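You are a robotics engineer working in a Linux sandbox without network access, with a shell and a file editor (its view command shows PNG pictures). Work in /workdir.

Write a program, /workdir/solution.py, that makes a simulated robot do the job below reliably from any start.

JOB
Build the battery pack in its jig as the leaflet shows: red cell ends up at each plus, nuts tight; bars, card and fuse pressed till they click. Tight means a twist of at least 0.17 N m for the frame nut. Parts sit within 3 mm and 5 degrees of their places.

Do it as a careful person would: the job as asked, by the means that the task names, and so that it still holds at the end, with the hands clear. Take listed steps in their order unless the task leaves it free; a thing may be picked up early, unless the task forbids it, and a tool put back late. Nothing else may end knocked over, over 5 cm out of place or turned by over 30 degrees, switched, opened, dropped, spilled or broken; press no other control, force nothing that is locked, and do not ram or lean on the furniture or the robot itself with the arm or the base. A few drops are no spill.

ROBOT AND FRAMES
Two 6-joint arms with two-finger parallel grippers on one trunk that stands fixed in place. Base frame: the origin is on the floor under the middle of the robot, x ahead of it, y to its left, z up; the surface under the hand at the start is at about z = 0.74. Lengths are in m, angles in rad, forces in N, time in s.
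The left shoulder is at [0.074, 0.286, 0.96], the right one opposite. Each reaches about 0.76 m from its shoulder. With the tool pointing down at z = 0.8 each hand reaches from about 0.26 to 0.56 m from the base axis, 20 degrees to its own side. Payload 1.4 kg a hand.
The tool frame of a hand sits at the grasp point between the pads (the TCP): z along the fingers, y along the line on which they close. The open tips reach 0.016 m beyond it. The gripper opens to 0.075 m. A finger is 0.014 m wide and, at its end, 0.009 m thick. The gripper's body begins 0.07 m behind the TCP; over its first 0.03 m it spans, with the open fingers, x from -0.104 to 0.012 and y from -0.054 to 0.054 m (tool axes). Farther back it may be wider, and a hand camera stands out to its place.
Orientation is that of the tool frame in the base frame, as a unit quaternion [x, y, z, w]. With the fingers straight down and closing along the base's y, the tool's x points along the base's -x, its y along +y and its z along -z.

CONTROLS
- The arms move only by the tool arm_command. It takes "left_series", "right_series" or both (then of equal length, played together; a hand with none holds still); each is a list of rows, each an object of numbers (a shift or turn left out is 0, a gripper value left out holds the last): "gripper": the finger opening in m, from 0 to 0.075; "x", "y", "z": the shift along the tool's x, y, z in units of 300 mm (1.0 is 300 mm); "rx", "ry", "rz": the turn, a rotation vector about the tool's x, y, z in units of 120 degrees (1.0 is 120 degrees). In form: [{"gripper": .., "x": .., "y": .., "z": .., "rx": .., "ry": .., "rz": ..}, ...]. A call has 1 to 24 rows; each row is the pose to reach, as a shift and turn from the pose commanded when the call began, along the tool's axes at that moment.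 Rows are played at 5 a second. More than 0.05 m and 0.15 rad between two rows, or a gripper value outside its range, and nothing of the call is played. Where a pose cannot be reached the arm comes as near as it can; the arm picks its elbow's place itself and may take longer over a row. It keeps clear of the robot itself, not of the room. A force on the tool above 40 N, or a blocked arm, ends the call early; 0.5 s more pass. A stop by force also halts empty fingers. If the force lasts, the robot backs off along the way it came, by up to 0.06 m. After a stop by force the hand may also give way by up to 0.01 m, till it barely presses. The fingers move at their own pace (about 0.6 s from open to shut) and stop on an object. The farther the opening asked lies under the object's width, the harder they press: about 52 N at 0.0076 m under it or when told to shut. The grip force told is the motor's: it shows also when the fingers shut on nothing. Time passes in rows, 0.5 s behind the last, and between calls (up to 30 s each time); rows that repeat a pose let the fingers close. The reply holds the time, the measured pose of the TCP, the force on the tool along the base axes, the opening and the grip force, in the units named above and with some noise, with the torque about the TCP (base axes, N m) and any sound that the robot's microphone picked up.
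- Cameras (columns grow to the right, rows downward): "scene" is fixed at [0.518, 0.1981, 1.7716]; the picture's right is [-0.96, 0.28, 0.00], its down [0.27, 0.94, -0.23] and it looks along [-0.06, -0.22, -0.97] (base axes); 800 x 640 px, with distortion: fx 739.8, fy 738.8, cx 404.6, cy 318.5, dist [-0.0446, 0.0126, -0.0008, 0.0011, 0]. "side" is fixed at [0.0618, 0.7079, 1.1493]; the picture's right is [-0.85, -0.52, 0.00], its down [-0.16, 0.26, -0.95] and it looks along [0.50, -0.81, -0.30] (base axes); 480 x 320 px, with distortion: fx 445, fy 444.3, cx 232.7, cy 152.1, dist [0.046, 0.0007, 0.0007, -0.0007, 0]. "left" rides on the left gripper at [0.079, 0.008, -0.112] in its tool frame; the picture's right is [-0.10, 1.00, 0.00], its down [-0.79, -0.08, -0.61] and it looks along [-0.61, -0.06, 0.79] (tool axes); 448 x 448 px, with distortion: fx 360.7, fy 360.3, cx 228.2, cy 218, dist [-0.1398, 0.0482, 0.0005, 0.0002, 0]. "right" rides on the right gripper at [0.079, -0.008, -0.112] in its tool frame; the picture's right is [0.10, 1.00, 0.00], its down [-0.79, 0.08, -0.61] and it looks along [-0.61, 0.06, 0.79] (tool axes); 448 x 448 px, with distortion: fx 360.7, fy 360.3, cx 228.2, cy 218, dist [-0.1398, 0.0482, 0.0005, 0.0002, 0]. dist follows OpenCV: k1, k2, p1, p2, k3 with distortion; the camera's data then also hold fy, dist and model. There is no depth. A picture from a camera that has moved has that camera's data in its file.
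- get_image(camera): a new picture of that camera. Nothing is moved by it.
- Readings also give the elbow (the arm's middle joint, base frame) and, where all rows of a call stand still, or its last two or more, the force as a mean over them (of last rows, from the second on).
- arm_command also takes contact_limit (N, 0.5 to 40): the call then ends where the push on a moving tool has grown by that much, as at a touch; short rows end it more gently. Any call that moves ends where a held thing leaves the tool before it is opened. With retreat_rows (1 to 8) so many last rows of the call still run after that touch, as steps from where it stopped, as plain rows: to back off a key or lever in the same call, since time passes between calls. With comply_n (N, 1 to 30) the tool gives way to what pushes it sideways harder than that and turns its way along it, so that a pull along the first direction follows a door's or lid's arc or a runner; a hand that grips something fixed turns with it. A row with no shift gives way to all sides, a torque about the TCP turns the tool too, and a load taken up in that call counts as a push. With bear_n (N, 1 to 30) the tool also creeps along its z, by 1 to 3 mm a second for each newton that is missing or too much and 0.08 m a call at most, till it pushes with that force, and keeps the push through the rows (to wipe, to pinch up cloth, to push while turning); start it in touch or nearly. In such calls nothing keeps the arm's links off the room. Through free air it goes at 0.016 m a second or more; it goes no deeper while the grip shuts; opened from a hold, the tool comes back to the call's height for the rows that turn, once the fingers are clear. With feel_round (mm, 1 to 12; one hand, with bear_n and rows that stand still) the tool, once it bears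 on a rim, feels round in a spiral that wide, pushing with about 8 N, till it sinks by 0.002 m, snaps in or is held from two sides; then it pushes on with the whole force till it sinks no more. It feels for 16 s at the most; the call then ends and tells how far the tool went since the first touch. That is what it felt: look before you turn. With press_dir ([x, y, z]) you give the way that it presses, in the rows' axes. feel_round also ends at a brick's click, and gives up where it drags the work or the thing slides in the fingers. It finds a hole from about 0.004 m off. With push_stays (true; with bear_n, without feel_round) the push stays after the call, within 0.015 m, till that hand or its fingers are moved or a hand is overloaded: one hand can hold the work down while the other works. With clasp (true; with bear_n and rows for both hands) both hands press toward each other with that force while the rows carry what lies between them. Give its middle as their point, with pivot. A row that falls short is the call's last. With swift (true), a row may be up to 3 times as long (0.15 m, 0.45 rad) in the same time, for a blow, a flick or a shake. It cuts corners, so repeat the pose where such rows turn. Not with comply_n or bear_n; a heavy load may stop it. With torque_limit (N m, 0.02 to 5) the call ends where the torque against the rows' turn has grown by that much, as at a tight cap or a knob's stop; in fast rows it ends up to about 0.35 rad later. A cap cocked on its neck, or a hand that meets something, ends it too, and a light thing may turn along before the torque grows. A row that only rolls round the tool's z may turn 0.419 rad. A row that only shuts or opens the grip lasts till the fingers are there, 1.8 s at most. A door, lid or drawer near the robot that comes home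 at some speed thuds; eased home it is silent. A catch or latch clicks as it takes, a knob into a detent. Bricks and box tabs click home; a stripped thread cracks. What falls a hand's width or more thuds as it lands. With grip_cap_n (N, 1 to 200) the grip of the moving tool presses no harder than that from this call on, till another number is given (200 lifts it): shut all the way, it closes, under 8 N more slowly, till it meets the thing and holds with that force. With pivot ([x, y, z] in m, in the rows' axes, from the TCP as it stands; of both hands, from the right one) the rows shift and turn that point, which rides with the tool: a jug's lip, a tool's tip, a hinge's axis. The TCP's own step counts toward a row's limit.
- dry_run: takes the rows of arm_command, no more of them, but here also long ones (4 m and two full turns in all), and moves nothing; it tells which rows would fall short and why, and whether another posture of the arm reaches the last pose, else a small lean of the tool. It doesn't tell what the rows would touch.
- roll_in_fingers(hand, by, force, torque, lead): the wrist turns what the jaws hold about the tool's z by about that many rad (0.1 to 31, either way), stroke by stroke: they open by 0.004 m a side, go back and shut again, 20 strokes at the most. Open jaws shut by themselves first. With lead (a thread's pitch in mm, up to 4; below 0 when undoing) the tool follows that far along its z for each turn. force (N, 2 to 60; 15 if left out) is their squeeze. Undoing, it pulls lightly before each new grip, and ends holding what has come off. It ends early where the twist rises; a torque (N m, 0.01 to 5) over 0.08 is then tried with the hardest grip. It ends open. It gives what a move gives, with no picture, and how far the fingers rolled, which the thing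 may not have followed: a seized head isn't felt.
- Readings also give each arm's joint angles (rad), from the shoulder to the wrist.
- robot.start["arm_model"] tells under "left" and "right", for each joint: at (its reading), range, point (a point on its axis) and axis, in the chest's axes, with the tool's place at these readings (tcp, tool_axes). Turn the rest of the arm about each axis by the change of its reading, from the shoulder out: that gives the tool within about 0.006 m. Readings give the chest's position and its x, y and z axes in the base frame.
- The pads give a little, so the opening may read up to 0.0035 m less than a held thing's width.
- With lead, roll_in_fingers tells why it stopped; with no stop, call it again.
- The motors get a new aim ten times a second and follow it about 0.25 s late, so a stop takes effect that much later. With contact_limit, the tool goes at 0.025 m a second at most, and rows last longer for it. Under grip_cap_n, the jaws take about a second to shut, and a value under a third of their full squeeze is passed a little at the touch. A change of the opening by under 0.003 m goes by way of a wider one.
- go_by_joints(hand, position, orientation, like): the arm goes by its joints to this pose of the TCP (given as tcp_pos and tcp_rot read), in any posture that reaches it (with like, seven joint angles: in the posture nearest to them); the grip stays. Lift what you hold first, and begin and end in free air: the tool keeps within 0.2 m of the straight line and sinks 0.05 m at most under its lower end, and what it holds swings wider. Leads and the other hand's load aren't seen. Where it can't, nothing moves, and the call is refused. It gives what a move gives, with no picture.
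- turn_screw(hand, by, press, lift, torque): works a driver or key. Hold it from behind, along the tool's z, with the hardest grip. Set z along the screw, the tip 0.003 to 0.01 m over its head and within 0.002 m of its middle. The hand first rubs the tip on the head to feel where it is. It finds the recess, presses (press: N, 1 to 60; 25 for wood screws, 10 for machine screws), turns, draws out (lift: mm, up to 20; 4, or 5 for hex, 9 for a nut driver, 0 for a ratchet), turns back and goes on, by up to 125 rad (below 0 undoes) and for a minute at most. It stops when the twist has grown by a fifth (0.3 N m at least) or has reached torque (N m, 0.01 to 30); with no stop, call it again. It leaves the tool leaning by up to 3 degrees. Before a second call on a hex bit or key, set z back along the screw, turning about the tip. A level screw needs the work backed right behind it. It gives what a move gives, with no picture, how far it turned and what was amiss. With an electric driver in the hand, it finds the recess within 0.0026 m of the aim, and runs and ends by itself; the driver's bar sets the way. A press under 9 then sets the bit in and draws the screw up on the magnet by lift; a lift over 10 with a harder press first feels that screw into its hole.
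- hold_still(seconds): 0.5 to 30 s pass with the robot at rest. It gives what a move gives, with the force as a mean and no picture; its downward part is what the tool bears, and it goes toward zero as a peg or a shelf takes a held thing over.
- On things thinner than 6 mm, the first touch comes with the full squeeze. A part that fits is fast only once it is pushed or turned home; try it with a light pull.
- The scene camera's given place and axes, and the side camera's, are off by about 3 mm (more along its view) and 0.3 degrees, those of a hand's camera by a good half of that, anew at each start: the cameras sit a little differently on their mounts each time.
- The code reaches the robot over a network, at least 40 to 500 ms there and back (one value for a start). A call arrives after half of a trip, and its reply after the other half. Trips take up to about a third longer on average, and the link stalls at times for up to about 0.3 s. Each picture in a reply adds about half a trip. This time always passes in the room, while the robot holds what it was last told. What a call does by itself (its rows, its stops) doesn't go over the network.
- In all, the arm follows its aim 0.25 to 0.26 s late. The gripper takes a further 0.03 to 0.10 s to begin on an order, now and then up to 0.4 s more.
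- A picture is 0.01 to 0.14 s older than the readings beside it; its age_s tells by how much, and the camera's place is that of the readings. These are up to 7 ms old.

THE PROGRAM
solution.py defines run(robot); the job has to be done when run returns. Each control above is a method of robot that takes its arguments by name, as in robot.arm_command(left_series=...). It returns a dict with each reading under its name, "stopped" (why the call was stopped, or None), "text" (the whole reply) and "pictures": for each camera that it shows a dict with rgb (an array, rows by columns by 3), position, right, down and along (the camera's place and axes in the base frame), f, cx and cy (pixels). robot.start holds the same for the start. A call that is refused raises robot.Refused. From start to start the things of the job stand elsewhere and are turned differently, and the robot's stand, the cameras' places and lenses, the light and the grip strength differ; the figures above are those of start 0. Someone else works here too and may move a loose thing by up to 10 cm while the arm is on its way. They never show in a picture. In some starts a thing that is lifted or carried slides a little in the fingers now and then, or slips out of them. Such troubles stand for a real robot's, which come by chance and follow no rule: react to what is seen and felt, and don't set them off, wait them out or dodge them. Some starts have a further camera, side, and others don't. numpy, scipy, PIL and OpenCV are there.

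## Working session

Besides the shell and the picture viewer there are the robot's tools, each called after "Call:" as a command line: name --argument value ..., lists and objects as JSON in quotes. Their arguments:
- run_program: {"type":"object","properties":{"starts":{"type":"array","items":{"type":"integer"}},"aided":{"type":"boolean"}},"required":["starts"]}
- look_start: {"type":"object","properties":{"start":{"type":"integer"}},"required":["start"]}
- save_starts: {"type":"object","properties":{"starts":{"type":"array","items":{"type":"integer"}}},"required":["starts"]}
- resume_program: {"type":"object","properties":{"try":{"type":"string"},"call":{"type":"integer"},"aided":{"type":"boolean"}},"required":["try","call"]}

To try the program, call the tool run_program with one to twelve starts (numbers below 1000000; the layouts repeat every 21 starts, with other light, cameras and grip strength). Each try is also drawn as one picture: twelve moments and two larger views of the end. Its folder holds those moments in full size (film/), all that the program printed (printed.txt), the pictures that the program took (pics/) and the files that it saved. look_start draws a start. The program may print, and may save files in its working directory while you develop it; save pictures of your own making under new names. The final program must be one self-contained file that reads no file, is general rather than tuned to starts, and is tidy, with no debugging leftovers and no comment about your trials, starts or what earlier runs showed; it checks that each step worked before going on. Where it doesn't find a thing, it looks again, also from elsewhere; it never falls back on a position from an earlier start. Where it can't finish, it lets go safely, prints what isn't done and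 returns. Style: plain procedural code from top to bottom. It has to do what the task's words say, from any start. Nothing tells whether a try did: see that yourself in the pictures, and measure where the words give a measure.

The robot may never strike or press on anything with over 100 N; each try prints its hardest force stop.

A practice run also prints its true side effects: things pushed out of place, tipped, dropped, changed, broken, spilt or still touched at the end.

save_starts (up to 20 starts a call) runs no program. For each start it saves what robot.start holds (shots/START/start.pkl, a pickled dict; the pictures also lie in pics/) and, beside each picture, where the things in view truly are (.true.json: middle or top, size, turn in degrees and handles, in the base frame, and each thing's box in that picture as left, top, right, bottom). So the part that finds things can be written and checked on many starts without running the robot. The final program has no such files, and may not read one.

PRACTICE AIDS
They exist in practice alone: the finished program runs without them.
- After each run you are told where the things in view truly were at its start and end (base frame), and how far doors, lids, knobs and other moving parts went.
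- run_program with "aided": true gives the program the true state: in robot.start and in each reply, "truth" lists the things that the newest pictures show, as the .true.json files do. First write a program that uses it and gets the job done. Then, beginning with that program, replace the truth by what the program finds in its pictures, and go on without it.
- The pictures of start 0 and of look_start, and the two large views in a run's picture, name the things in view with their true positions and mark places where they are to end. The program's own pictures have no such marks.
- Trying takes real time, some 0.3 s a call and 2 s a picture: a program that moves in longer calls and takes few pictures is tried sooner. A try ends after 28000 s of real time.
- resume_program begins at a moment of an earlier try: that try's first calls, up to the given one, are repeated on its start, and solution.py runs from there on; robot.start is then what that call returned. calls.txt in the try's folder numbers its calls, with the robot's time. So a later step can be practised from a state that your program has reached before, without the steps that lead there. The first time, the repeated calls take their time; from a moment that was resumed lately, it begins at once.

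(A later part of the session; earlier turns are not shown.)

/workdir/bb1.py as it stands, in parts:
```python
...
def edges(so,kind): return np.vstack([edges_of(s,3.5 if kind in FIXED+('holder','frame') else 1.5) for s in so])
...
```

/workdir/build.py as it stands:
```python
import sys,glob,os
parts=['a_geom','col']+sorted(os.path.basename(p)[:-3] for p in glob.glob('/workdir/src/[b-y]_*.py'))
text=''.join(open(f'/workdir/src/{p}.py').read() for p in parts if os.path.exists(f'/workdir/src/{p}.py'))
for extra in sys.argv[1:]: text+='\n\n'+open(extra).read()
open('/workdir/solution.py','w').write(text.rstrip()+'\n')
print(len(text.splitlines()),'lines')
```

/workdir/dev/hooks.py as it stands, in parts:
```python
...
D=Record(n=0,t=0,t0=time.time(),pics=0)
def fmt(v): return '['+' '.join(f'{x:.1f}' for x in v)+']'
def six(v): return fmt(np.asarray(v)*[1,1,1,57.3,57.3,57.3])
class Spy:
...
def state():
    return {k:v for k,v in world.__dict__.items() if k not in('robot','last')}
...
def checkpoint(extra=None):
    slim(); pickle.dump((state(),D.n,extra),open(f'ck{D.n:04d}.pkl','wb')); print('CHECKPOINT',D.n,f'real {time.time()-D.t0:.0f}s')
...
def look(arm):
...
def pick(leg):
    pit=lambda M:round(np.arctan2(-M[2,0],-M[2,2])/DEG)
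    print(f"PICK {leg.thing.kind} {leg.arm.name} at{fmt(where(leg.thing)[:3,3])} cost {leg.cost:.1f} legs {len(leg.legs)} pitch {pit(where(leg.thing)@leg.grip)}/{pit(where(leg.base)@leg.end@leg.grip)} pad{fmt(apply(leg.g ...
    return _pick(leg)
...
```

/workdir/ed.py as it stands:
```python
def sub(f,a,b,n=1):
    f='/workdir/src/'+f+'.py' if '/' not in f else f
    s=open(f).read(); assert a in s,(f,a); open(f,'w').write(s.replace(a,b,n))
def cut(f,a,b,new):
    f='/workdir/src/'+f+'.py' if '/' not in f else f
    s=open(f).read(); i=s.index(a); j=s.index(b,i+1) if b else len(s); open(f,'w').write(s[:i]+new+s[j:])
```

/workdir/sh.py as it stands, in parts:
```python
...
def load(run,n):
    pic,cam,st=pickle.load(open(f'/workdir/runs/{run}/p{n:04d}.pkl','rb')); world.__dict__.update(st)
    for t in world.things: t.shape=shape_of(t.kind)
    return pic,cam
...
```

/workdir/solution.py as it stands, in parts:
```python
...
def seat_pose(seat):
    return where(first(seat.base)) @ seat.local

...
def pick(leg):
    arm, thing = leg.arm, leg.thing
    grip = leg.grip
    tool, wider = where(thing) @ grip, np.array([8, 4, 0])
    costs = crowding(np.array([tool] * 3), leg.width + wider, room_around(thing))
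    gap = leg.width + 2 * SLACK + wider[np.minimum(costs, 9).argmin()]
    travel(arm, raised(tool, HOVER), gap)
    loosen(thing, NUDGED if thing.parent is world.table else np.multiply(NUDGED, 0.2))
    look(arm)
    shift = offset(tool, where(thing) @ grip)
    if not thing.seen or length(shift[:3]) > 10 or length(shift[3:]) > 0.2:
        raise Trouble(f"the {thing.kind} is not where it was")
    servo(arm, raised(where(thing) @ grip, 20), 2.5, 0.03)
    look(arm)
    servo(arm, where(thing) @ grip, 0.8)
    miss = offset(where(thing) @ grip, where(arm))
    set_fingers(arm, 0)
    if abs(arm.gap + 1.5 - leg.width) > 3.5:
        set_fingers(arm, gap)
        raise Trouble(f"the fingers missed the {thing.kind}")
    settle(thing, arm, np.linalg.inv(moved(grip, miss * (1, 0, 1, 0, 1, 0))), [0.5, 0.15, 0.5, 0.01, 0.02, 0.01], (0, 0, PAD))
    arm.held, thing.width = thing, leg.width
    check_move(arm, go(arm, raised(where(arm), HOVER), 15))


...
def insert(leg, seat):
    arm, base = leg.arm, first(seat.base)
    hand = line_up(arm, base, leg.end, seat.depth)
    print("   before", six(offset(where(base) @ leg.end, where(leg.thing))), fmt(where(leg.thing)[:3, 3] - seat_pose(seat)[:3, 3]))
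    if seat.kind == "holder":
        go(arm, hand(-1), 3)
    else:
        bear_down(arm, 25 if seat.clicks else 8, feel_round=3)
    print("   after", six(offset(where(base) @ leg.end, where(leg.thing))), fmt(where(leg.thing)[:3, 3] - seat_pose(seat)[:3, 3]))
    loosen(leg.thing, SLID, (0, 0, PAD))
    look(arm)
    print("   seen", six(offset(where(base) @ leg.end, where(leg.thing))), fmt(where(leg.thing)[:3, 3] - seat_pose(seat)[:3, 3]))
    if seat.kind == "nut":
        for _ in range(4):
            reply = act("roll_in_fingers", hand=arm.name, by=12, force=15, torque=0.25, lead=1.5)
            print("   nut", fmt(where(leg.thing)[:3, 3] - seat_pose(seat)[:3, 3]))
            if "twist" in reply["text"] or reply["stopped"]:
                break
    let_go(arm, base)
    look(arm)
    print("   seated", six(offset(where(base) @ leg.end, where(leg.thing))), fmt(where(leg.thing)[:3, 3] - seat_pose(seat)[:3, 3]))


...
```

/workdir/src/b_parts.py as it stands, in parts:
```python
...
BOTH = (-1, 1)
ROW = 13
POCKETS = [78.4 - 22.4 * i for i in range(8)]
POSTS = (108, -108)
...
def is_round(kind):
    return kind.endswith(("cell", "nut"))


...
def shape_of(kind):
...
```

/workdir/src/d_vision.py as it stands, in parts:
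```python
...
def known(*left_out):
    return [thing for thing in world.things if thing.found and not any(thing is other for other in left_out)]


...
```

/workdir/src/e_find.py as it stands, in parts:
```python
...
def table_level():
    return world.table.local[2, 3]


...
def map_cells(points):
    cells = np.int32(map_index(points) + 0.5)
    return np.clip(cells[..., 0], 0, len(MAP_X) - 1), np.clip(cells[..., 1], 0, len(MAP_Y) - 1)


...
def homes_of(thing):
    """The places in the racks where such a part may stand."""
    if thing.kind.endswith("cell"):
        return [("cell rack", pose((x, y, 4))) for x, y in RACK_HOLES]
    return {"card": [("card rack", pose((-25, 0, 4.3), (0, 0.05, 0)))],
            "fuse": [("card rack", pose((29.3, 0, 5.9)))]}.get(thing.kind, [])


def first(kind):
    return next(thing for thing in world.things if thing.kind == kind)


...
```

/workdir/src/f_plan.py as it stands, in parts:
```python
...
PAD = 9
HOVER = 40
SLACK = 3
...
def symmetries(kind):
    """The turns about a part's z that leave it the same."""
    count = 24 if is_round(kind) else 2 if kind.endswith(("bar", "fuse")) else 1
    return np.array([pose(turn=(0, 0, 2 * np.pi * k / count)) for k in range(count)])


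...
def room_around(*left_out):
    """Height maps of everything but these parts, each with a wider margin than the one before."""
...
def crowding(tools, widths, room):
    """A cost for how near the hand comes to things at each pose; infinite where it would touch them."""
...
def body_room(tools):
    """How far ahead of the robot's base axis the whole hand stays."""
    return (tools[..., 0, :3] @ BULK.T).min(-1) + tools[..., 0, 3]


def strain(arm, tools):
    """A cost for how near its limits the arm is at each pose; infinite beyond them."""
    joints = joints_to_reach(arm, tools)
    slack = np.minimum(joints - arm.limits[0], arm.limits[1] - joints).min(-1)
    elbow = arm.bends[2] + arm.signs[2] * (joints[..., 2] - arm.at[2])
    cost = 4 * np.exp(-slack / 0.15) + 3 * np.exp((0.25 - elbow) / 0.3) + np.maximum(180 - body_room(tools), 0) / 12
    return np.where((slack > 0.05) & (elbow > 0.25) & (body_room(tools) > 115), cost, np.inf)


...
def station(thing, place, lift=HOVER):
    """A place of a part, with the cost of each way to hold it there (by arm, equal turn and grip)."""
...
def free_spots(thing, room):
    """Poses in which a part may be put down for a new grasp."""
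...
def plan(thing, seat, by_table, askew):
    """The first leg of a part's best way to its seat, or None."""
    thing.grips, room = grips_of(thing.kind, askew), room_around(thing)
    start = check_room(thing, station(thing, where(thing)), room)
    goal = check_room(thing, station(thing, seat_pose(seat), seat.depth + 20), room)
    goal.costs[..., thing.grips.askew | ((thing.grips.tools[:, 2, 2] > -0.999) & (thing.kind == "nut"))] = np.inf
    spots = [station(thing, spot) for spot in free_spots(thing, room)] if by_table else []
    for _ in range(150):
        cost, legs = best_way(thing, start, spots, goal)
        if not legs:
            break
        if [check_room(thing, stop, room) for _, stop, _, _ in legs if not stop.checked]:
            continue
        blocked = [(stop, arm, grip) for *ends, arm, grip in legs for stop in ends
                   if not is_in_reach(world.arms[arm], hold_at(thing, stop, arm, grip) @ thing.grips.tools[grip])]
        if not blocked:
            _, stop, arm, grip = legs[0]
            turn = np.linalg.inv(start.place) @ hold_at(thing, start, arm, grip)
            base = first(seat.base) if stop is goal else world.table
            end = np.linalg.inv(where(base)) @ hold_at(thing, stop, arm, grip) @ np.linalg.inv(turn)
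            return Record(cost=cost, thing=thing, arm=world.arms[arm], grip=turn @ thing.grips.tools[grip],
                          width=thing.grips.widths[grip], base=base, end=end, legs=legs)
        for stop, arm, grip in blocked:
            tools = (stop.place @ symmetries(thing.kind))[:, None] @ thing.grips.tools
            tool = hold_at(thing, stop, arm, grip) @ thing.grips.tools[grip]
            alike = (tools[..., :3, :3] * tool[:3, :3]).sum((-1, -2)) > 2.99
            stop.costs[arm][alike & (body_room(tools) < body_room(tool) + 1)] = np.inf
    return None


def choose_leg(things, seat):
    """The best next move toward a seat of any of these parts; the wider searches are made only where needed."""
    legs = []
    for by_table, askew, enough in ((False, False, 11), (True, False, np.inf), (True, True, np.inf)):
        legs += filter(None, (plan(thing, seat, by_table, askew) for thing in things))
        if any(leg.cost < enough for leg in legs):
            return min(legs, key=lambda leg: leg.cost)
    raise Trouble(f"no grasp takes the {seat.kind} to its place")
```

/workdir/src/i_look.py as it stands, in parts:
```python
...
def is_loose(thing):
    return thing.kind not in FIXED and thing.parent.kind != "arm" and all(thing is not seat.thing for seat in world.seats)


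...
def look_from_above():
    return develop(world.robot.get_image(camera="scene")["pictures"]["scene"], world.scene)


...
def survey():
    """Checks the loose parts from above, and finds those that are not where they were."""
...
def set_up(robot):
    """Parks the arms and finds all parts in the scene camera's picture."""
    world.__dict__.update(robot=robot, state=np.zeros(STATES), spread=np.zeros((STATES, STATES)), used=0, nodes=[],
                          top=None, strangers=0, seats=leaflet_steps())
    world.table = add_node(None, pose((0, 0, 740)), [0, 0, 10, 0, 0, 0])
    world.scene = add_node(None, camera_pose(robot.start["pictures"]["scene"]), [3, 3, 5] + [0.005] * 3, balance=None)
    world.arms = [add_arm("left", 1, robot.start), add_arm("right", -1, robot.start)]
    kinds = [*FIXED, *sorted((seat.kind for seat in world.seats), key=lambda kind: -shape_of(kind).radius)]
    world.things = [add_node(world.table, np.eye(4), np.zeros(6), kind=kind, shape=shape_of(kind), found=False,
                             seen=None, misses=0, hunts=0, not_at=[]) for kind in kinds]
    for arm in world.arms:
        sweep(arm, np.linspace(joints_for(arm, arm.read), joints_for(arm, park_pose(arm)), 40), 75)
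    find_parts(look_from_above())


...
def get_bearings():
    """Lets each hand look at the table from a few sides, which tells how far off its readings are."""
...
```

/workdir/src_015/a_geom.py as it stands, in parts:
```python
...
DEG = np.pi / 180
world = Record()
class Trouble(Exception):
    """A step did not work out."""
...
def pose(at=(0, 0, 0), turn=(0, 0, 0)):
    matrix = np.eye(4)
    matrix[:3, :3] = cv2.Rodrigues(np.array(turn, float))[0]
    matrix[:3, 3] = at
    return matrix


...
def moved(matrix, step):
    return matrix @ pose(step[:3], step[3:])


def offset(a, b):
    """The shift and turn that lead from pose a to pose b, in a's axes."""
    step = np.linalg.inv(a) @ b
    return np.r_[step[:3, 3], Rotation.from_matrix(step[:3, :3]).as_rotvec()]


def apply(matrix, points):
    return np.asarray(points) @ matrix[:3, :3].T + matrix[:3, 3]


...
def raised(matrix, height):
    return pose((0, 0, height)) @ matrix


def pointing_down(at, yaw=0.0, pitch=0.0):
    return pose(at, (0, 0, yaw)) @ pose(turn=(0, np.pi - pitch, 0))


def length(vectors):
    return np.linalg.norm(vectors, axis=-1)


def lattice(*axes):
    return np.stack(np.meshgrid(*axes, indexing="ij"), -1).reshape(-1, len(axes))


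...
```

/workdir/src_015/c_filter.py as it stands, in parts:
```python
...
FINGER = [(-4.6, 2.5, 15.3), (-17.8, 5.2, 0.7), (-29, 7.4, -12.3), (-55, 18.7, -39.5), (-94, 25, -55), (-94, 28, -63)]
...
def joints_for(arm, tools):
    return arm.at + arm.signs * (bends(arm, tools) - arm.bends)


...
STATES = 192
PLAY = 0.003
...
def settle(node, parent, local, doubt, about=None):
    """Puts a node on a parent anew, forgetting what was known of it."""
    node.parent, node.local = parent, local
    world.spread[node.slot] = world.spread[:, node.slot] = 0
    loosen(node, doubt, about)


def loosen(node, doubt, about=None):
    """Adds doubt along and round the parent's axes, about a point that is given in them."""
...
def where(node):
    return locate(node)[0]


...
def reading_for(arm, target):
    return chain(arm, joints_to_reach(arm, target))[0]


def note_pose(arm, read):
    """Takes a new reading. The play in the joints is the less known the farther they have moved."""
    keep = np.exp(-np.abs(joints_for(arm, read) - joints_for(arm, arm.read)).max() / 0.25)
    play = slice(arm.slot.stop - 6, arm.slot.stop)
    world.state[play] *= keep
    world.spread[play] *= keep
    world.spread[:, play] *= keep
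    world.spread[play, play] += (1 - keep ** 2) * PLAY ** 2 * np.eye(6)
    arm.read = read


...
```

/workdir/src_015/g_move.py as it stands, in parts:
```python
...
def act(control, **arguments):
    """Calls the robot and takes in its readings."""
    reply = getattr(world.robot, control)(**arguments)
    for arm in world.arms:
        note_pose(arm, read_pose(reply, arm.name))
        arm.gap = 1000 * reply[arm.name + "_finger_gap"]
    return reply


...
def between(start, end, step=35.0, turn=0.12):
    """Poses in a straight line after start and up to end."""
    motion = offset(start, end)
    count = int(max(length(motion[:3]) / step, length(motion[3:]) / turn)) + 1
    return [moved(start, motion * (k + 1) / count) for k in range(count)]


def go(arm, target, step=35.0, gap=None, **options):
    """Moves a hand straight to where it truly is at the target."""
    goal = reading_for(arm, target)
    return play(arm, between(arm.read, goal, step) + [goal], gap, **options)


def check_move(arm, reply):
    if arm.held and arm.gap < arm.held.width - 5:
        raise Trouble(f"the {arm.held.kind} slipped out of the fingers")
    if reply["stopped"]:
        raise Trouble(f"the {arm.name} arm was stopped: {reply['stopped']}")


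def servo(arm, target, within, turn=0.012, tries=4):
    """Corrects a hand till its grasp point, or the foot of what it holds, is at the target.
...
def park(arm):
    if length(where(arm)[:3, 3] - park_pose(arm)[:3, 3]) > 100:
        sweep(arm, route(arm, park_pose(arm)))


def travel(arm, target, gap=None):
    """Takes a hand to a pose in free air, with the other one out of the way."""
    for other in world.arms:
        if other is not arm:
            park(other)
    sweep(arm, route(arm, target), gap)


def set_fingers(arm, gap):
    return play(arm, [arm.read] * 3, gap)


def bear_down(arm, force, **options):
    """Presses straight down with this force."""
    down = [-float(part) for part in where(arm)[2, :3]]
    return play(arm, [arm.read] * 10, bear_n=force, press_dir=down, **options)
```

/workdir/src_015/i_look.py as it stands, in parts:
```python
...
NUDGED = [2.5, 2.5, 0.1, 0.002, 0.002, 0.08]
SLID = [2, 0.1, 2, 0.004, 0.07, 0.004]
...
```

View /workdir/v/a.png

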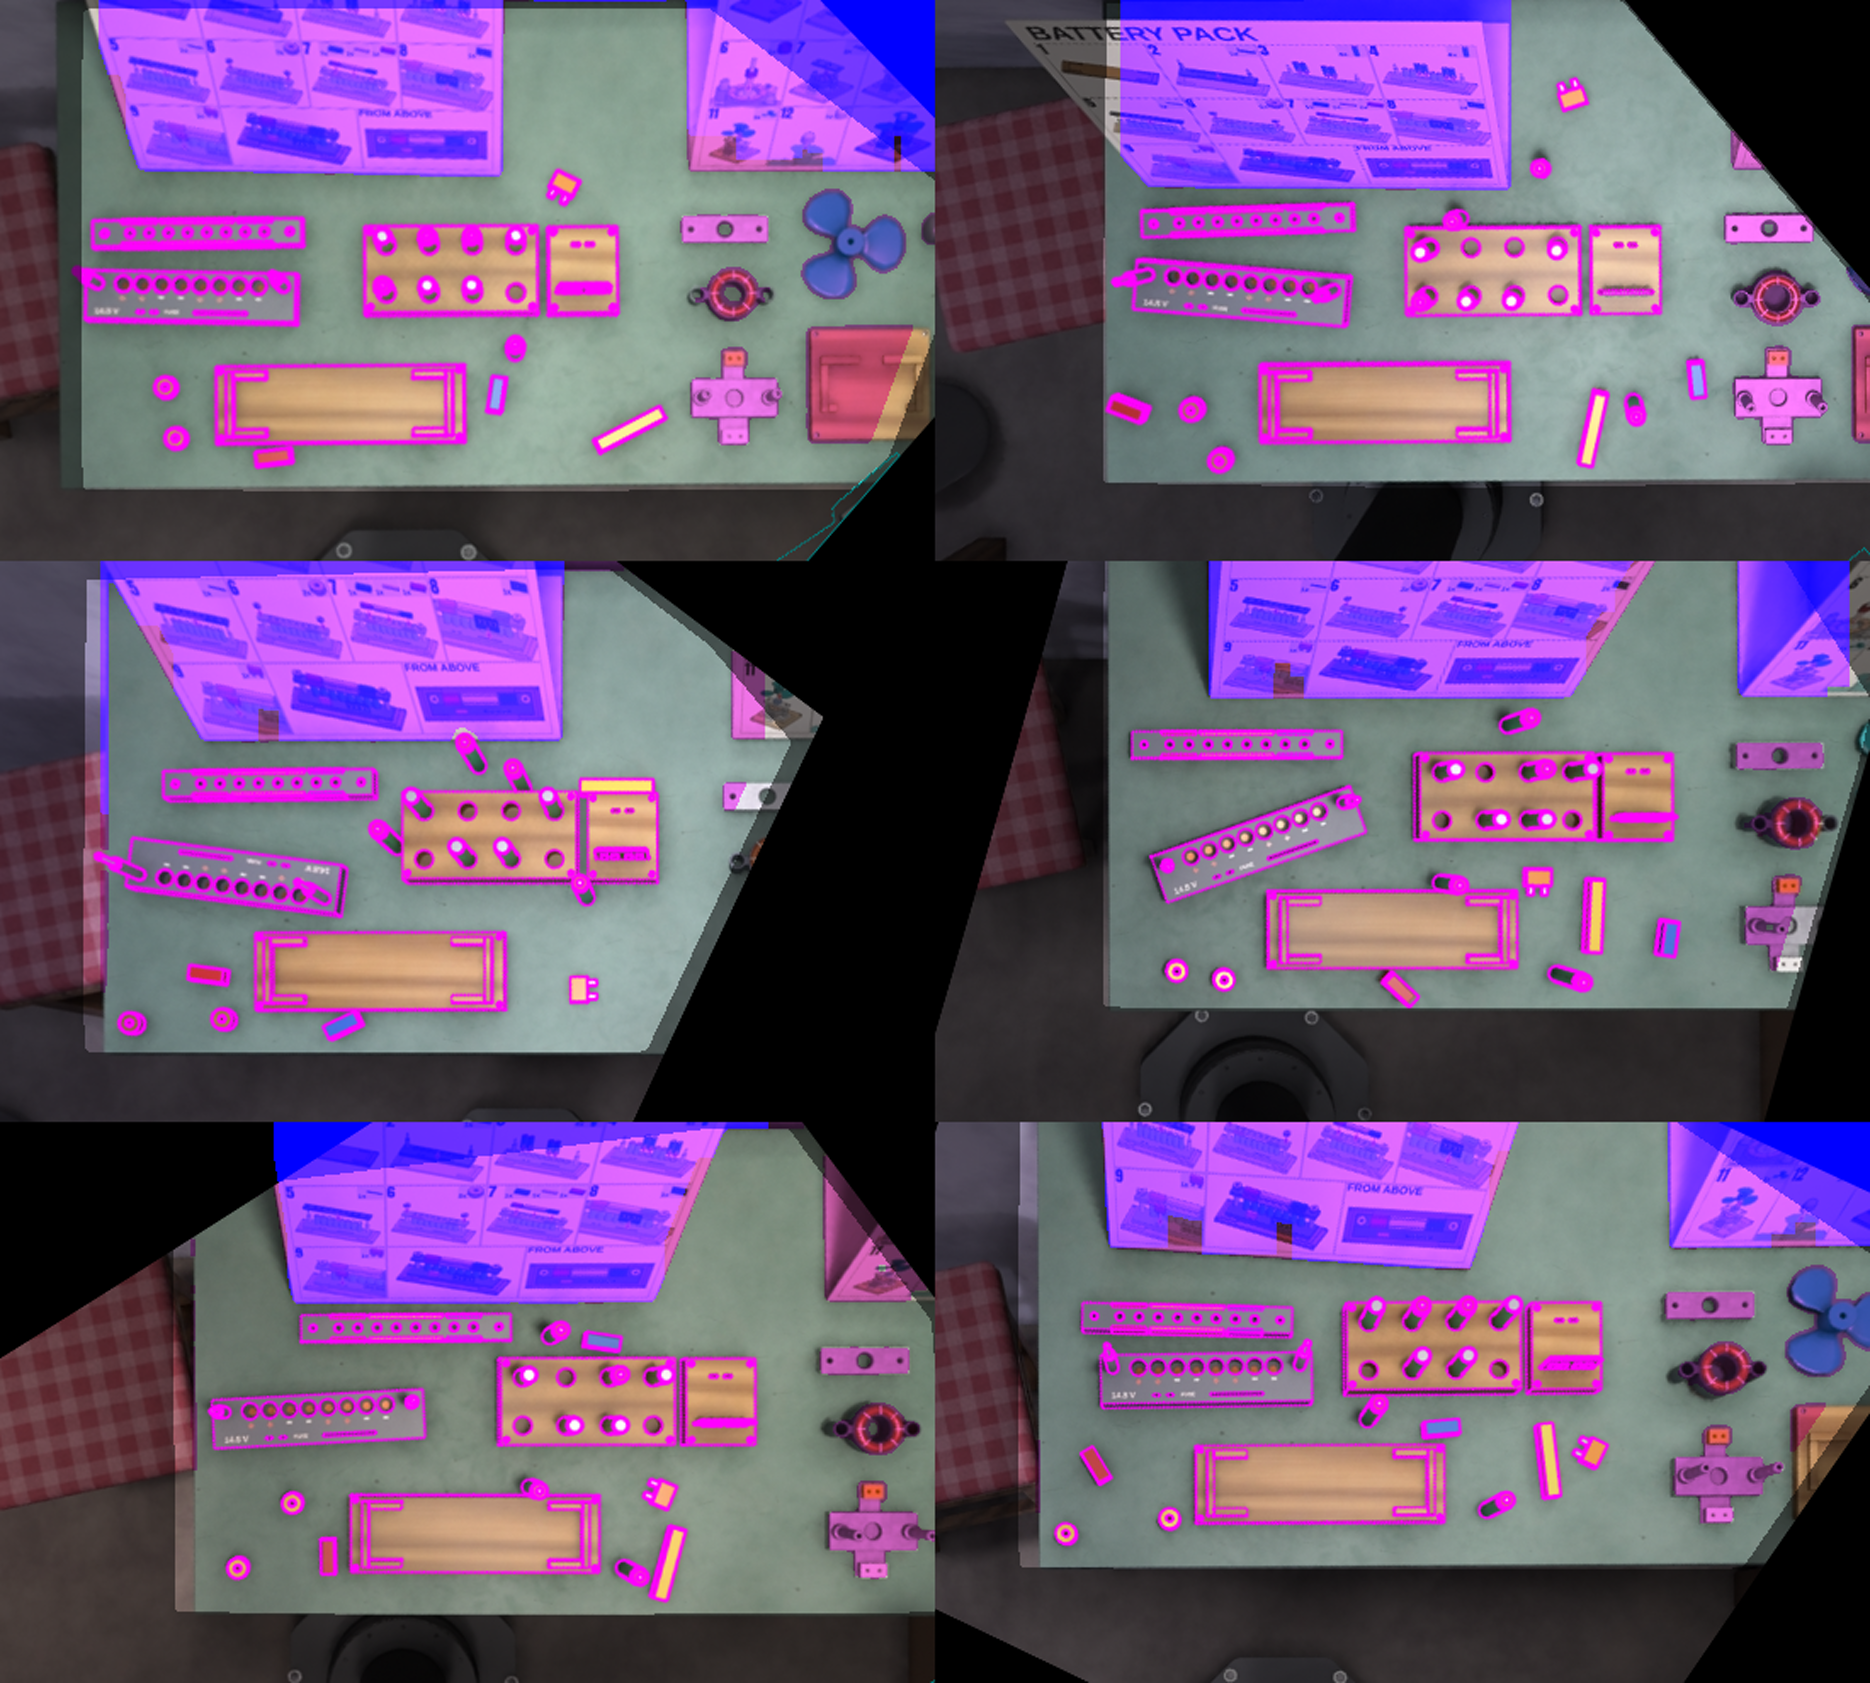

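```bash
cd /workdir; cat > src/j_skills.py <<'E'

# ---------------------------------------------------------------- handling a part

PADS = (0, 0, PAD)
FINGERTIPS = pose((-4, 0, -FINGER[0][2]))
JOLTED = np.array([1, 1, 1.5, 0.03, 0.03, 0.02])


def look_at(arm, thing, doubt):
    loosen(thing, doubt, PADS if thing is arm.held else None)
    look(arm)


def approach(arm, thing, tool, gap):
    """Brings a hand over a pose on a part, and makes sure that the part is still there."""
    before = where(thing)
    travel(arm, raised(before @ tool, HOVER), gap)
    look_at(arm, thing, NUDGED * (1 if thing.parent is world.table else 0.2))
    if thing.seen is False:
        lose(thing)
    shift = offset(before, where(thing))
    if not thing.found or length(shift[:3]) > 10 or length(shift[3:]) > 0.25:
        raise Trouble(f"the {thing.kind} is not where it was")
    servo(arm, raised(where(thing) @ tool, 20), 2.5, 0.03)
    look(arm)


def lift(arm, height=HOVER):
    check_move(arm, go(arm, raised(where(arm), height), 15))


def pick(leg):
    arm, thing, wider = leg.arm, leg.thing, np.array([8, 4, 0])
    costs = crowding(np.array([where(thing) @ leg.grip] * 3), leg.width + wider, room_around(thing))
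    gap = leg.width + 2 * SLACK + wider[np.minimum(costs, 9).argmin()]
    approach(arm, thing, leg.grip, gap)
    servo(arm, where(thing) @ leg.grip, 0.8)
    miss = offset(where(thing) @ leg.grip, where(arm)) * (1, 0, 1, 0, 1, 0)
    set_fingers(arm, 0)
    if abs(arm.gap + 1.5 - leg.width) > 3.5:
        set_fingers(arm, gap)
        lose(thing)
        raise Trouble(f"the fingers missed the {thing.kind}")
    settle(thing, arm, np.linalg.inv(moved(leg.grip, miss)), [0.5, 0.15, 0.5, 0.01, 0.02, 0.01], PADS)
    arm.held, thing.width, thing.not_at = thing, leg.width, []
    lift(arm)


def hand_over(arm, spot, height):
    """The pose of a hand that holds its part so high over a spot."""
    return raised(pose_of(spot), height) @ np.linalg.inv(arm.held.local)


def line_up(arm, spot):
    """Brings the held part to just over its spot, going by the hand's camera."""
    thing = arm.held
    if spot.base.kind == "holder":
        loosen(spot.base, IN_PLAY)
    look_at(arm, thing, SLID)
    tool = hand_over(arm, spot, 0)
    if not np.isfinite(strain(arm, tool, 0.4)) or not thing.seen:
        raise Trouble(f"the {thing.kind} has shifted too far in the fingers")
    servo(arm, hand_over(arm, spot, spot.depth + 4), 1.5)
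    look_at(arm, thing, 0.3 * SLID)
    servo(arm, hand_over(arm, spot, spot.depth + 2), 0.6, 0.008, 5)


def standing_out(thing, spot):
    """How high the part's highest-riding end stands above its place."""
    corners = np.vstack(thing.shape.corners) * (not is_round(thing.kind))
    return (apply(where(thing), corners) - apply(pose_of(spot), corners))[:, 2].max()


def sink_in(arm, spot):
    """Lowers the held part into a spot, feeling for the way in, and aiming anew where it stays on the rim."""
    thing = arm.held
    travel(arm, hand_over(arm, spot, spot.depth + 20))
    for _ in range(4):
        line_up(arm, spot)
        clicks = world.clicks
        for options in ({}, {"feel_round": 5}):
            bear_down(arm, 6, **options)
            look_at(arm, thing, 0.5 * SLID)
            if world.clicks > clicks or standing_out(thing, spot) < spot.rest:
                return world.clicks > clicks
        lift(arm, spot.depth + 12 - standing_out(thing, spot))
    raise Trouble(f"the {thing.kind} does not go into its place")


def leave_on(arm, base):
    thing, arm.held = arm.held, None
    settle(thing, base, np.linalg.inv(where(base)) @ where(thing), JOLTED)


def let_go(arm, base):
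    width = arm.held.width
    leave_on(arm, base)
    set_fingers(arm, width + 2 * SLACK)
    unsettle(arm)
    lift(arm)
    look(arm)


def put_down(arm, spot):
    if spot.depth:
        sink_in(arm, spot)
    else:
        travel(arm, hand_over(arm, spot, 20))
        look_at(arm, arm.held, SLID)
        servo(arm, hand_over(arm, spot, 5), 2.5)
        look_at(arm, arm.held, 0.3 * SLID)
        servo(arm, hand_over(arm, spot, 0), 1.5)
    let_go(arm, spot.base)


def tighten(arm, nut, spot):
    """Screws down a nut that sits on its post."""
    height = (where(arm)[2, 3] - where(nut)[2, 3])
    for _ in range(6):
        reply = act("roll_in_fingers", hand=arm.name, by=20, force=15, torque=0.28, lead=1.1)
        unsettle(arm)
        look_at(arm, nut, [0.5, 0.5, 2, 0.01, 0.01, 0])
        if "twist" in (reply["stopped"] or "") and standing_out(nut, spot) < 2:
            return
        middle = np.r_[pose_of(spot)[:2, 3], where(nut)[2, 3] + height]
        servo(arm, pointing_down(middle, np.arctan2(-where(arm)[1, 0], -where(arm)[0, 0])), 1)
    raise Trouble("the nut does not come tight")


def install(arm, seat, spot):
    """Puts the held part in its seat, and makes it fast."""
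    thing = arm.held
    clicked = sink_in(arm, spot)
    if seat.clicks and not clicked:
        clicks = world.clicks
        bear_down(arm, 28)
        clicked = world.clicks > clicks
    if thing.kind == "nut":
        leave_on(arm, spot.base)
        tighten(arm, thing, spot)
        lift(arm)
    else:
        let_go(arm, spot.base)
    if thing.seen is False or standing_out(thing, spot) > 2.5 or clicked != seat.clicks:
        raise Trouble(f"the {thing.kind} does not sit in its place")
    settle(thing, spot.base, spot.local, [1, 1, 0.3, 0.005, 0.005, 0.005])
    seat.thing = thing


def drag(thing):
    """Presses on a part that no grasp can take, and slides it to where there is more room and reach."""
    arm, tool, shift = plan_drag(thing)
    approach(arm, thing, tool, 0)
    servo(arm, raised(where(thing) @ tool, 3), 1.5)
    bear_down(arm, 5)
    start = where(arm)
    path = between(arm.read, reading_for(arm, pose(shift) @ start), 6)
    play(arm, path, bear_n=5, press_dir=[-float(part) for part in start[2, :3]])
    went = (where(arm) - start)[:3, 3] * (1, 1, 0)
    settle(thing, world.table, np.linalg.inv(where(world.table)) @ pose(went) @ where(thing), 2 * NUDGED)
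    unsettle(arm)
    lift(arm)
    look(arm)


def clear_hands():
    """After a trouble: sets down what a hand still holds, and takes the hands up."""
    for arm in world.arms:
        if arm.held:
            try:
                lift(arm, 25)
                put_down(arm, spare_spot(arm))
            except Trouble as trouble:
                print(trouble)
        if arm.held:
            thing = arm.held
            if arm.gap > thing.width - 5:
                for _ in range(3):
                    bear_down(arm, 3)
            leave_on(arm, world.table)
            lose(thing)
            set_fingers(arm, thing.width + 2 * SLACK)
        go(arm, raised(where(arm), np.clip(table_level() + 150 - where(arm)[2, 3], 0, HOVER)), 15)


def advance(seat):
    """Takes the next step toward filling a seat."""
    survey()
    things = [thing for thing in known() if thing.kind == seat.kind and is_loose(thing)]
    if not things:
        raise Trouble(f"no {seat.kind} is to be seen")
    leg = choose_leg(things, seat)
    if leg is None:
        drag(things[0])
        return
    pick(leg)
    if leg.spot.base is world.table:
        put_down(leg.arm, leg.spot)
    else:
        install(leg.arm, seat, leg.spot)


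def fill_seat(seat):
    for _ in range(10):
        try:
            advance(seat)
        except (Trouble, world.robot.Refused) as trouble:
            print(trouble)
            clear_hands()
        if seat.thing:
            return True
    return False
E
cat > src/h_seats.py <<'E'

# ---------------------------------------------------------------- the leaflet

def seat(kind, base, at, depth, rest, clicks=False):
    """Where a part goes on another one, how far it sinks into it on the way, and by how much at the
    most it stands out when it has found its way in."""
    return Record(kind=kind, base=base, local=pose(at), depth=depth, rest=rest, clicks=clicks, thing=None)


def leaflet_steps():
    cells = [seat(kind, "holder", (ROW, POCKETS[i], 4.5), 13.2, 4)
             for kind, pockets in (("plus cell", (0, 1, 4, 5)), ("minus cell", (2, 3, 6, 7))) for i in pockets]
    return [seat("holder", "jig", (0, 0, 11.2), 6.8, 3), *cells,
            seat("frame", "holder", (ROW, 0, 62.4), 25.6, 3),
            *[seat("nut", "holder", (ROW, y, 74.6), 13.4, 10) for y in POSTS],
            *[seat(kind, "holder", (ROW, y, 70.7), 3.9, 3, True)
              for kind, y in (("blue bar", -67.2), ("yellow bar", 0), ("red bar", 67.2))],
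            seat("card", "holder", (-19.15, -35, 5), 12.7, 8, True),
            seat("fuse", "holder", (-19.15, 50.1, 6.7), 11, 7.5, True)]


def spot_on(base, local, depth=0, rest=0):
    return Record(base=base, local=local, depth=depth, rest=rest)


def pose_of(spot):
    return where(spot.base) @ spot.local
E
python - <<'E'
from ed import *
sub('f_plan','''def strain(arm, tools):
    """A cost for how near its limits the arm is at each pose; infinite beyond them."""''','''def strain(arm, tools, caution=1.0):
    """A cost for how near its limits the arm is at each pose; infinite beyond them."""''')
sub('f_plan',"(slack > 0.05) & (elbow > 0.25) & (body_room(tools) > 115)","(slack > 0.05 * caution) & (elbow > 0.25 * caution) & (body_room(tools) > 115 * caution)")
sub('f_plan',"station(thing, seat_pose(seat), seat.depth + 20)","station(thing, where(first(seat.base)) @ seat.local, seat.depth + 20)")
sub('f_plan',"""            return Record(cost=cost, thing=thing, arm=world.arms[arm], grip=turn @ thing.grips.tools[grip],
                          width=thing.grips.widths[grip], base=base, end=end, legs=legs)
""","""            spot = spot_on(base, end, seat.depth, seat.rest) if stop is goal else spot_on(base, end)
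            return Record(cost=cost, thing=thing, arm=world.arms[arm], grip=turn @ thing.grips.tools[grip],
                          width=thing.grips.widths[grip], spot=spot, legs=legs)
""")
sub('f_plan','''    raise Trouble(f"no grasp takes the {seat.kind} to its place")''','''    return None


def spare_spot(arm):
    """Where a hand can put down what it holds, as it holds it."""
    thing, room = arm.held, room_around()
    if thing.kind == "card":
        return spot_on(first("card rack"), homes_of(thing)[0][1], 12.6, 4)
    places = np.concatenate([spot @ symmetries(thing.kind) for spot in free_spots(thing, room)])
    tools = places @ np.linalg.inv(thing.local)
    costs = strain(arm, tools) + length(tools[:, :3, 3] - where(arm)[:3, 3]) / 200 + 3 * tools[:, 2, 2]
    for index in np.argsort(costs)[:min(np.isfinite(costs).sum(), 200)]:
        if np.isfinite(crowding(tools[[index]], [thing.width], room)[0]):
            return spot_on(world.table, np.linalg.inv(where(world.table)) @ places[index])
    raise Trouble(f"there is no room to put the {thing.kind} down")


def plan_drag(thing):
    """The arm, its pose on a part, and the shift that slides the part into the open and toward the robot."""
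    room, place = room_around(thing), where(thing)
    sole = apply(place, thing.shape.edges[::4, :3])
    body = apply(place, thing.shape.corners[0])
    top = np.r_[body.mean(0)[:2], body[:, 2].max()]
    tools = np.array([pointing_down(top, *angles) for angles in lattice(np.arange(-180, 180, 15), np.arange(-20, 65, 10)) * DEG])
    tools = tools @ FINGERTIPS
    near = crowding(tools, np.zeros(len(tools)), room)
    tools, near, ways = tools[np.isfinite(near)], near[np.isfinite(near)], []
    for distance, angle in lattice((40, 70, 100), np.arange(0, 360, 15) * DEG):
        shift = distance * np.array([np.cos(angle), np.sin(angle), 0])
        path = room[0][map_cells(sole + np.arange(8, distance + 9, 4)[:, None, None] * shift / distance)]
        if np.abs(path).max() < 3 and len(tools):
            ends = pose(shift) @ tools
            cramped = sum((room[-1][map_cells(sole + shift + aside)] > 20).mean() for aside in 15 * lattice(BOTH, BOTH, [0]))
            costs = near + crowding(ends, np.zeros(len(tools)), room) + 2 * cramped + max(top[0] + shift[0] - 450, 0) / 10
            for arm in world.arms:
                total = costs + strain(arm, raised(tools, HOVER)) + np.maximum(strain(arm, tools), strain(arm, ends))
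                ways.append((total.min(), arm, np.linalg.inv(place) @ tools[total.argmin()], shift))
    cost, *way = min(ways, key=lambda way: way[0], default=[np.inf])
    if np.isinf(cost) or thing.kind.endswith("cell") and place[2, 2] > 0.5:
        raise Trouble(f"the {thing.kind} cannot be reached")
    return way
''')
sub('c_filter','''    keep = np.exp(-np.abs(joints_for(arm, read) - joints_for(arm, arm.read)).max() / 0.25)
    play = slice(arm.slot.stop - 6, arm.slot.stop)
    world.state[play] *= keep
    world.spread[play] *= keep
    world.spread[:, play] *= keep
    world.spread[play, play] += (1 - keep ** 2) * PLAY ** 2 * np.eye(6)
    arm.read = read
''','''    keep = np.exp(-np.abs(joints_for(arm, read) - joints_for(arm, arm.read)).max() / 0.25)
    unsettle(arm, keep, PLAY)
    arm.read = read
''')
sub('c_filter','''def note_pose(''','''def unsettle(arm, keep=0.3, size=1.7 * PLAY):
    """Forgets how the play in the joints lies, all but a share; a change of the load calls for this."""
    play = slice(arm.slot.stop - 6, arm.slot.stop)
    world.state[play] *= keep
    world.spread[play] *= keep
    world.spread[:, play] *= keep
    world.spread[play, play] += (1 - keep ** 2) * size ** 2 * np.eye(6)


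def note_pose(''')
sub('g_move','''        arm.gap = 1000 * reply[arm.name + "_finger_gap"]
''','''        arm.gap = 1000 * reply[arm.name + "_finger_gap"]
    world.clicks += "snap" in reply["text"] or "click" in reply["text"]
''')
sub('g_move','''    return play(arm, [arm.read] * 10, bear_n=force, press_dir=down, **options)
''','''    play(arm, [arm.read] * 10, bear_n=force, press_dir=down, **options)
    unsettle(arm)
    check_hold(arm)
''')
sub('g_move','''def check_move(arm, reply):
    if arm.held and arm.gap < arm.held.width - 5:
        raise Trouble(f"the {arm.held.kind} slipped out of the fingers")
''','''def check_hold(arm):
    if arm.held and arm.gap < arm.held.width - 5:
        raise Trouble(f"the {arm.held.kind} slipped out of the fingers")


def check_move(arm, reply):
    check_hold(arm)
''')
sub('i_look','top=None, strangers=0,','top=None, strangers=0, clicks=0,')
sub('/workdir/dev/hooks.py',"pit(where(leg.base)@leg.end@leg.grip)","pit(pose_of(leg.spot)@leg.grip)")
E
cat >> dev/hooks.py <<'E'
_so=standing_out
def standing_out(thing,spot):
    v=_so(thing,spot); d=offset(pose_of(spot),where(thing)); print(f'      out {v:.1f} {thing.kind}',fmt(where(thing)[:3,3]-pose_of(spot)[:3,3]),fmt(where(spot.base)[:3,:3].T@pose_of(spot)[:3,:3]@d[3:]*57.3)); return v
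_bd=bear_down
def bear_down(arm,force,**o):
    if arm.held and hasattr(D,'spot'): print('      from',fmt(where(arm.held)[:3,3]-pose_of(D.spot)[:3,3]))
    _bd(arm,force,**o)
    if arm.held and hasattr(D,'spot'): print('      to  ',fmt(where(arm.held)[:3,3]-pose_of(D.spot)[:3,3]))
_lu=line_up
def line_up(arm,spot): D.spot=spot; return _lu(arm,spot)
_pd=plan_drag
def plan_drag(thing):
    w=_pd(thing); M=where(thing)@w[1]; print('DRAG',thing.kind,w[0].name,fmt(where(thing)[:3,3]),'shift',fmt(w[2]),'z',M[:3,2],'x',M[:3,0]); return w
_lose=lose
def lose(thing): print('LOSE',thing.kind,fmt(where(thing)[:3,3])); _lose(thing)
_search=search
def search(shot,thing,turns,least):
    _search(shot,thing,turns,least)
    if D.n>8: print('   search',thing.kind,least,thing.seen,[(round(r[0],2),fmt((where(r[1])@r[2])[:3,3]),round(r[2][2,2],1)) for r in world.last[:2]])
E
cat > p1.py <<'E'
from lib import *
class Rb:
    def dry_run(self,**k): return {'text':'every row'}
for k in map(int,sys.argv[1:]):
    world.__dict__.update(pickle.load(open(f'v/w{k}.pkl','rb'))); world.robot=Rb()
    done=[]; out=[]; t0=time.time()
    pit=lambda M:round(np.arctan2(-M[2,0],-M[2,2])/DEG)
    for s in leaflet_steps():
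        c=[t for t in known(*done) if t.kind==s.kind]
        if not c: out.append(s.kind+' MISSING'); continue
        t=c[0]
        for n in range(4):
            p=choose_leg(c,s)
            if p: break
            try: arm,tool,shift=plan_drag(t)
            except Trouble as e: out.append(str(e)); break
            M=where(t)@tool; out.append(f'DRAG {s.kind} {where(t)[:2,3].round()} {arm.name} {shift[:2].round()} p{pit(M)} y{np.arctan2(-M[1,0],-M[0,0])/DEG:.0f}'); t.local=pose(shift)@t.local
        if p:
            t=p.thing
            if p.cost>4: out.append(f"{s.kind} {''.join('LR'[l[2]] for l in p.legs)} {p.cost:.0f} p{pit(where(t)@p.grip)}/{pit(pose_of(p.spot)@p.grip)}"+(f" roll{(where(t)@p.grip)[2,1]*57:.0f}" if abs((where(t)@p.grip)[2,1])>.08 else ''))
        done.append(t); settle(t,first(s.base),s.local,np.zeros(6))
    print(k,where(first('jig'))[:2,3].round(),f'{time.time()-t0:.0f}s',' | '.join(out),flush=True)
E
export OMP_NUM_THREADS=1; python p1.py 1 3 17; sed -i 's/, (True, True, np.inf))/)/' src/f_plan.py; python p1.py 0 6 15
```

```text
1 [372.  47.] 15s DRAG fuse [ 613. -206.] right [-26. -97.] p40 y-30 | fuse RR 21 p23/22
3 [376. -81.] 11s frame L 4 p38/37 | DRAG fuse [ 752. -296.] right [-100.    0.] p50 y15 | fuse RR 18 p23/23
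17 [365.  -1.] 10s frame L 5 p37/38 | DRAG yellow bar [ 578. -278.] right [ 35. -20.] p40 y-0 | yellow bar RR 14 p15/15 roll-11 | fuse RR 16 p7/8
0 [416. -86.] 7s DRAG frame [632.  94.] left [-100.    0.] p50 y-45 | fuse RR 16 p8/8
6 [ 365. -107.] 4s DRAG frame [607. -29.] left [-71.  71.] p50 y-45 | nut LR 8 p7/8 | blue bar R 5 p23/22 | fuse R 8 p-30/60
15 [422.  -2.] 7s DRAG frame [614. 153.] left [-97.  26.] p40 y-15 | nut LR 9 p30/30 | fuse RR 15 p7/8
```

```bash
cd /workdir; cat > dev/short.py <<'E'
_hm=height_map
def height_map(things):
    extra=[]
    if world.seats[0].thing and any(t is world.seats[0].thing for t in things):
        for s in world.seats[9:15]:
            if not s.thing: extra.append(Record(kind='x',shape=shape_of(s.kind),parent=world.seats[0].thing,local=s.local,slot=slice(STATES-6,STATES)))
    return _hm(list(things)+extra)
def run(robot):
    robot=Spy(robot); k=int(os.getcwd().split('start')[-1])%21
    try:
        set_up(robot); get_bearings()
        checkpoint(); fill_seat(world.seats[0])
        if k in (0,17):
            t=first('frame' if k==0 else 'yellow bar'); a=where(t); drag(t); survey(); print('DRAGGED',six(offset(a,where(t))))
        for seat in world.seats[-2:]:
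            checkpoint(); print('SEAT',seat.kind,fill_seat(seat))
        checkpoint(); [park(a) for a in world.arms]; look_from_above()
    except Exception: traceback.print_exc(file=__import__('sys').stdout)
E
python build.py dev/hooks.py dev/short.py
```

```text
1871 lines
```

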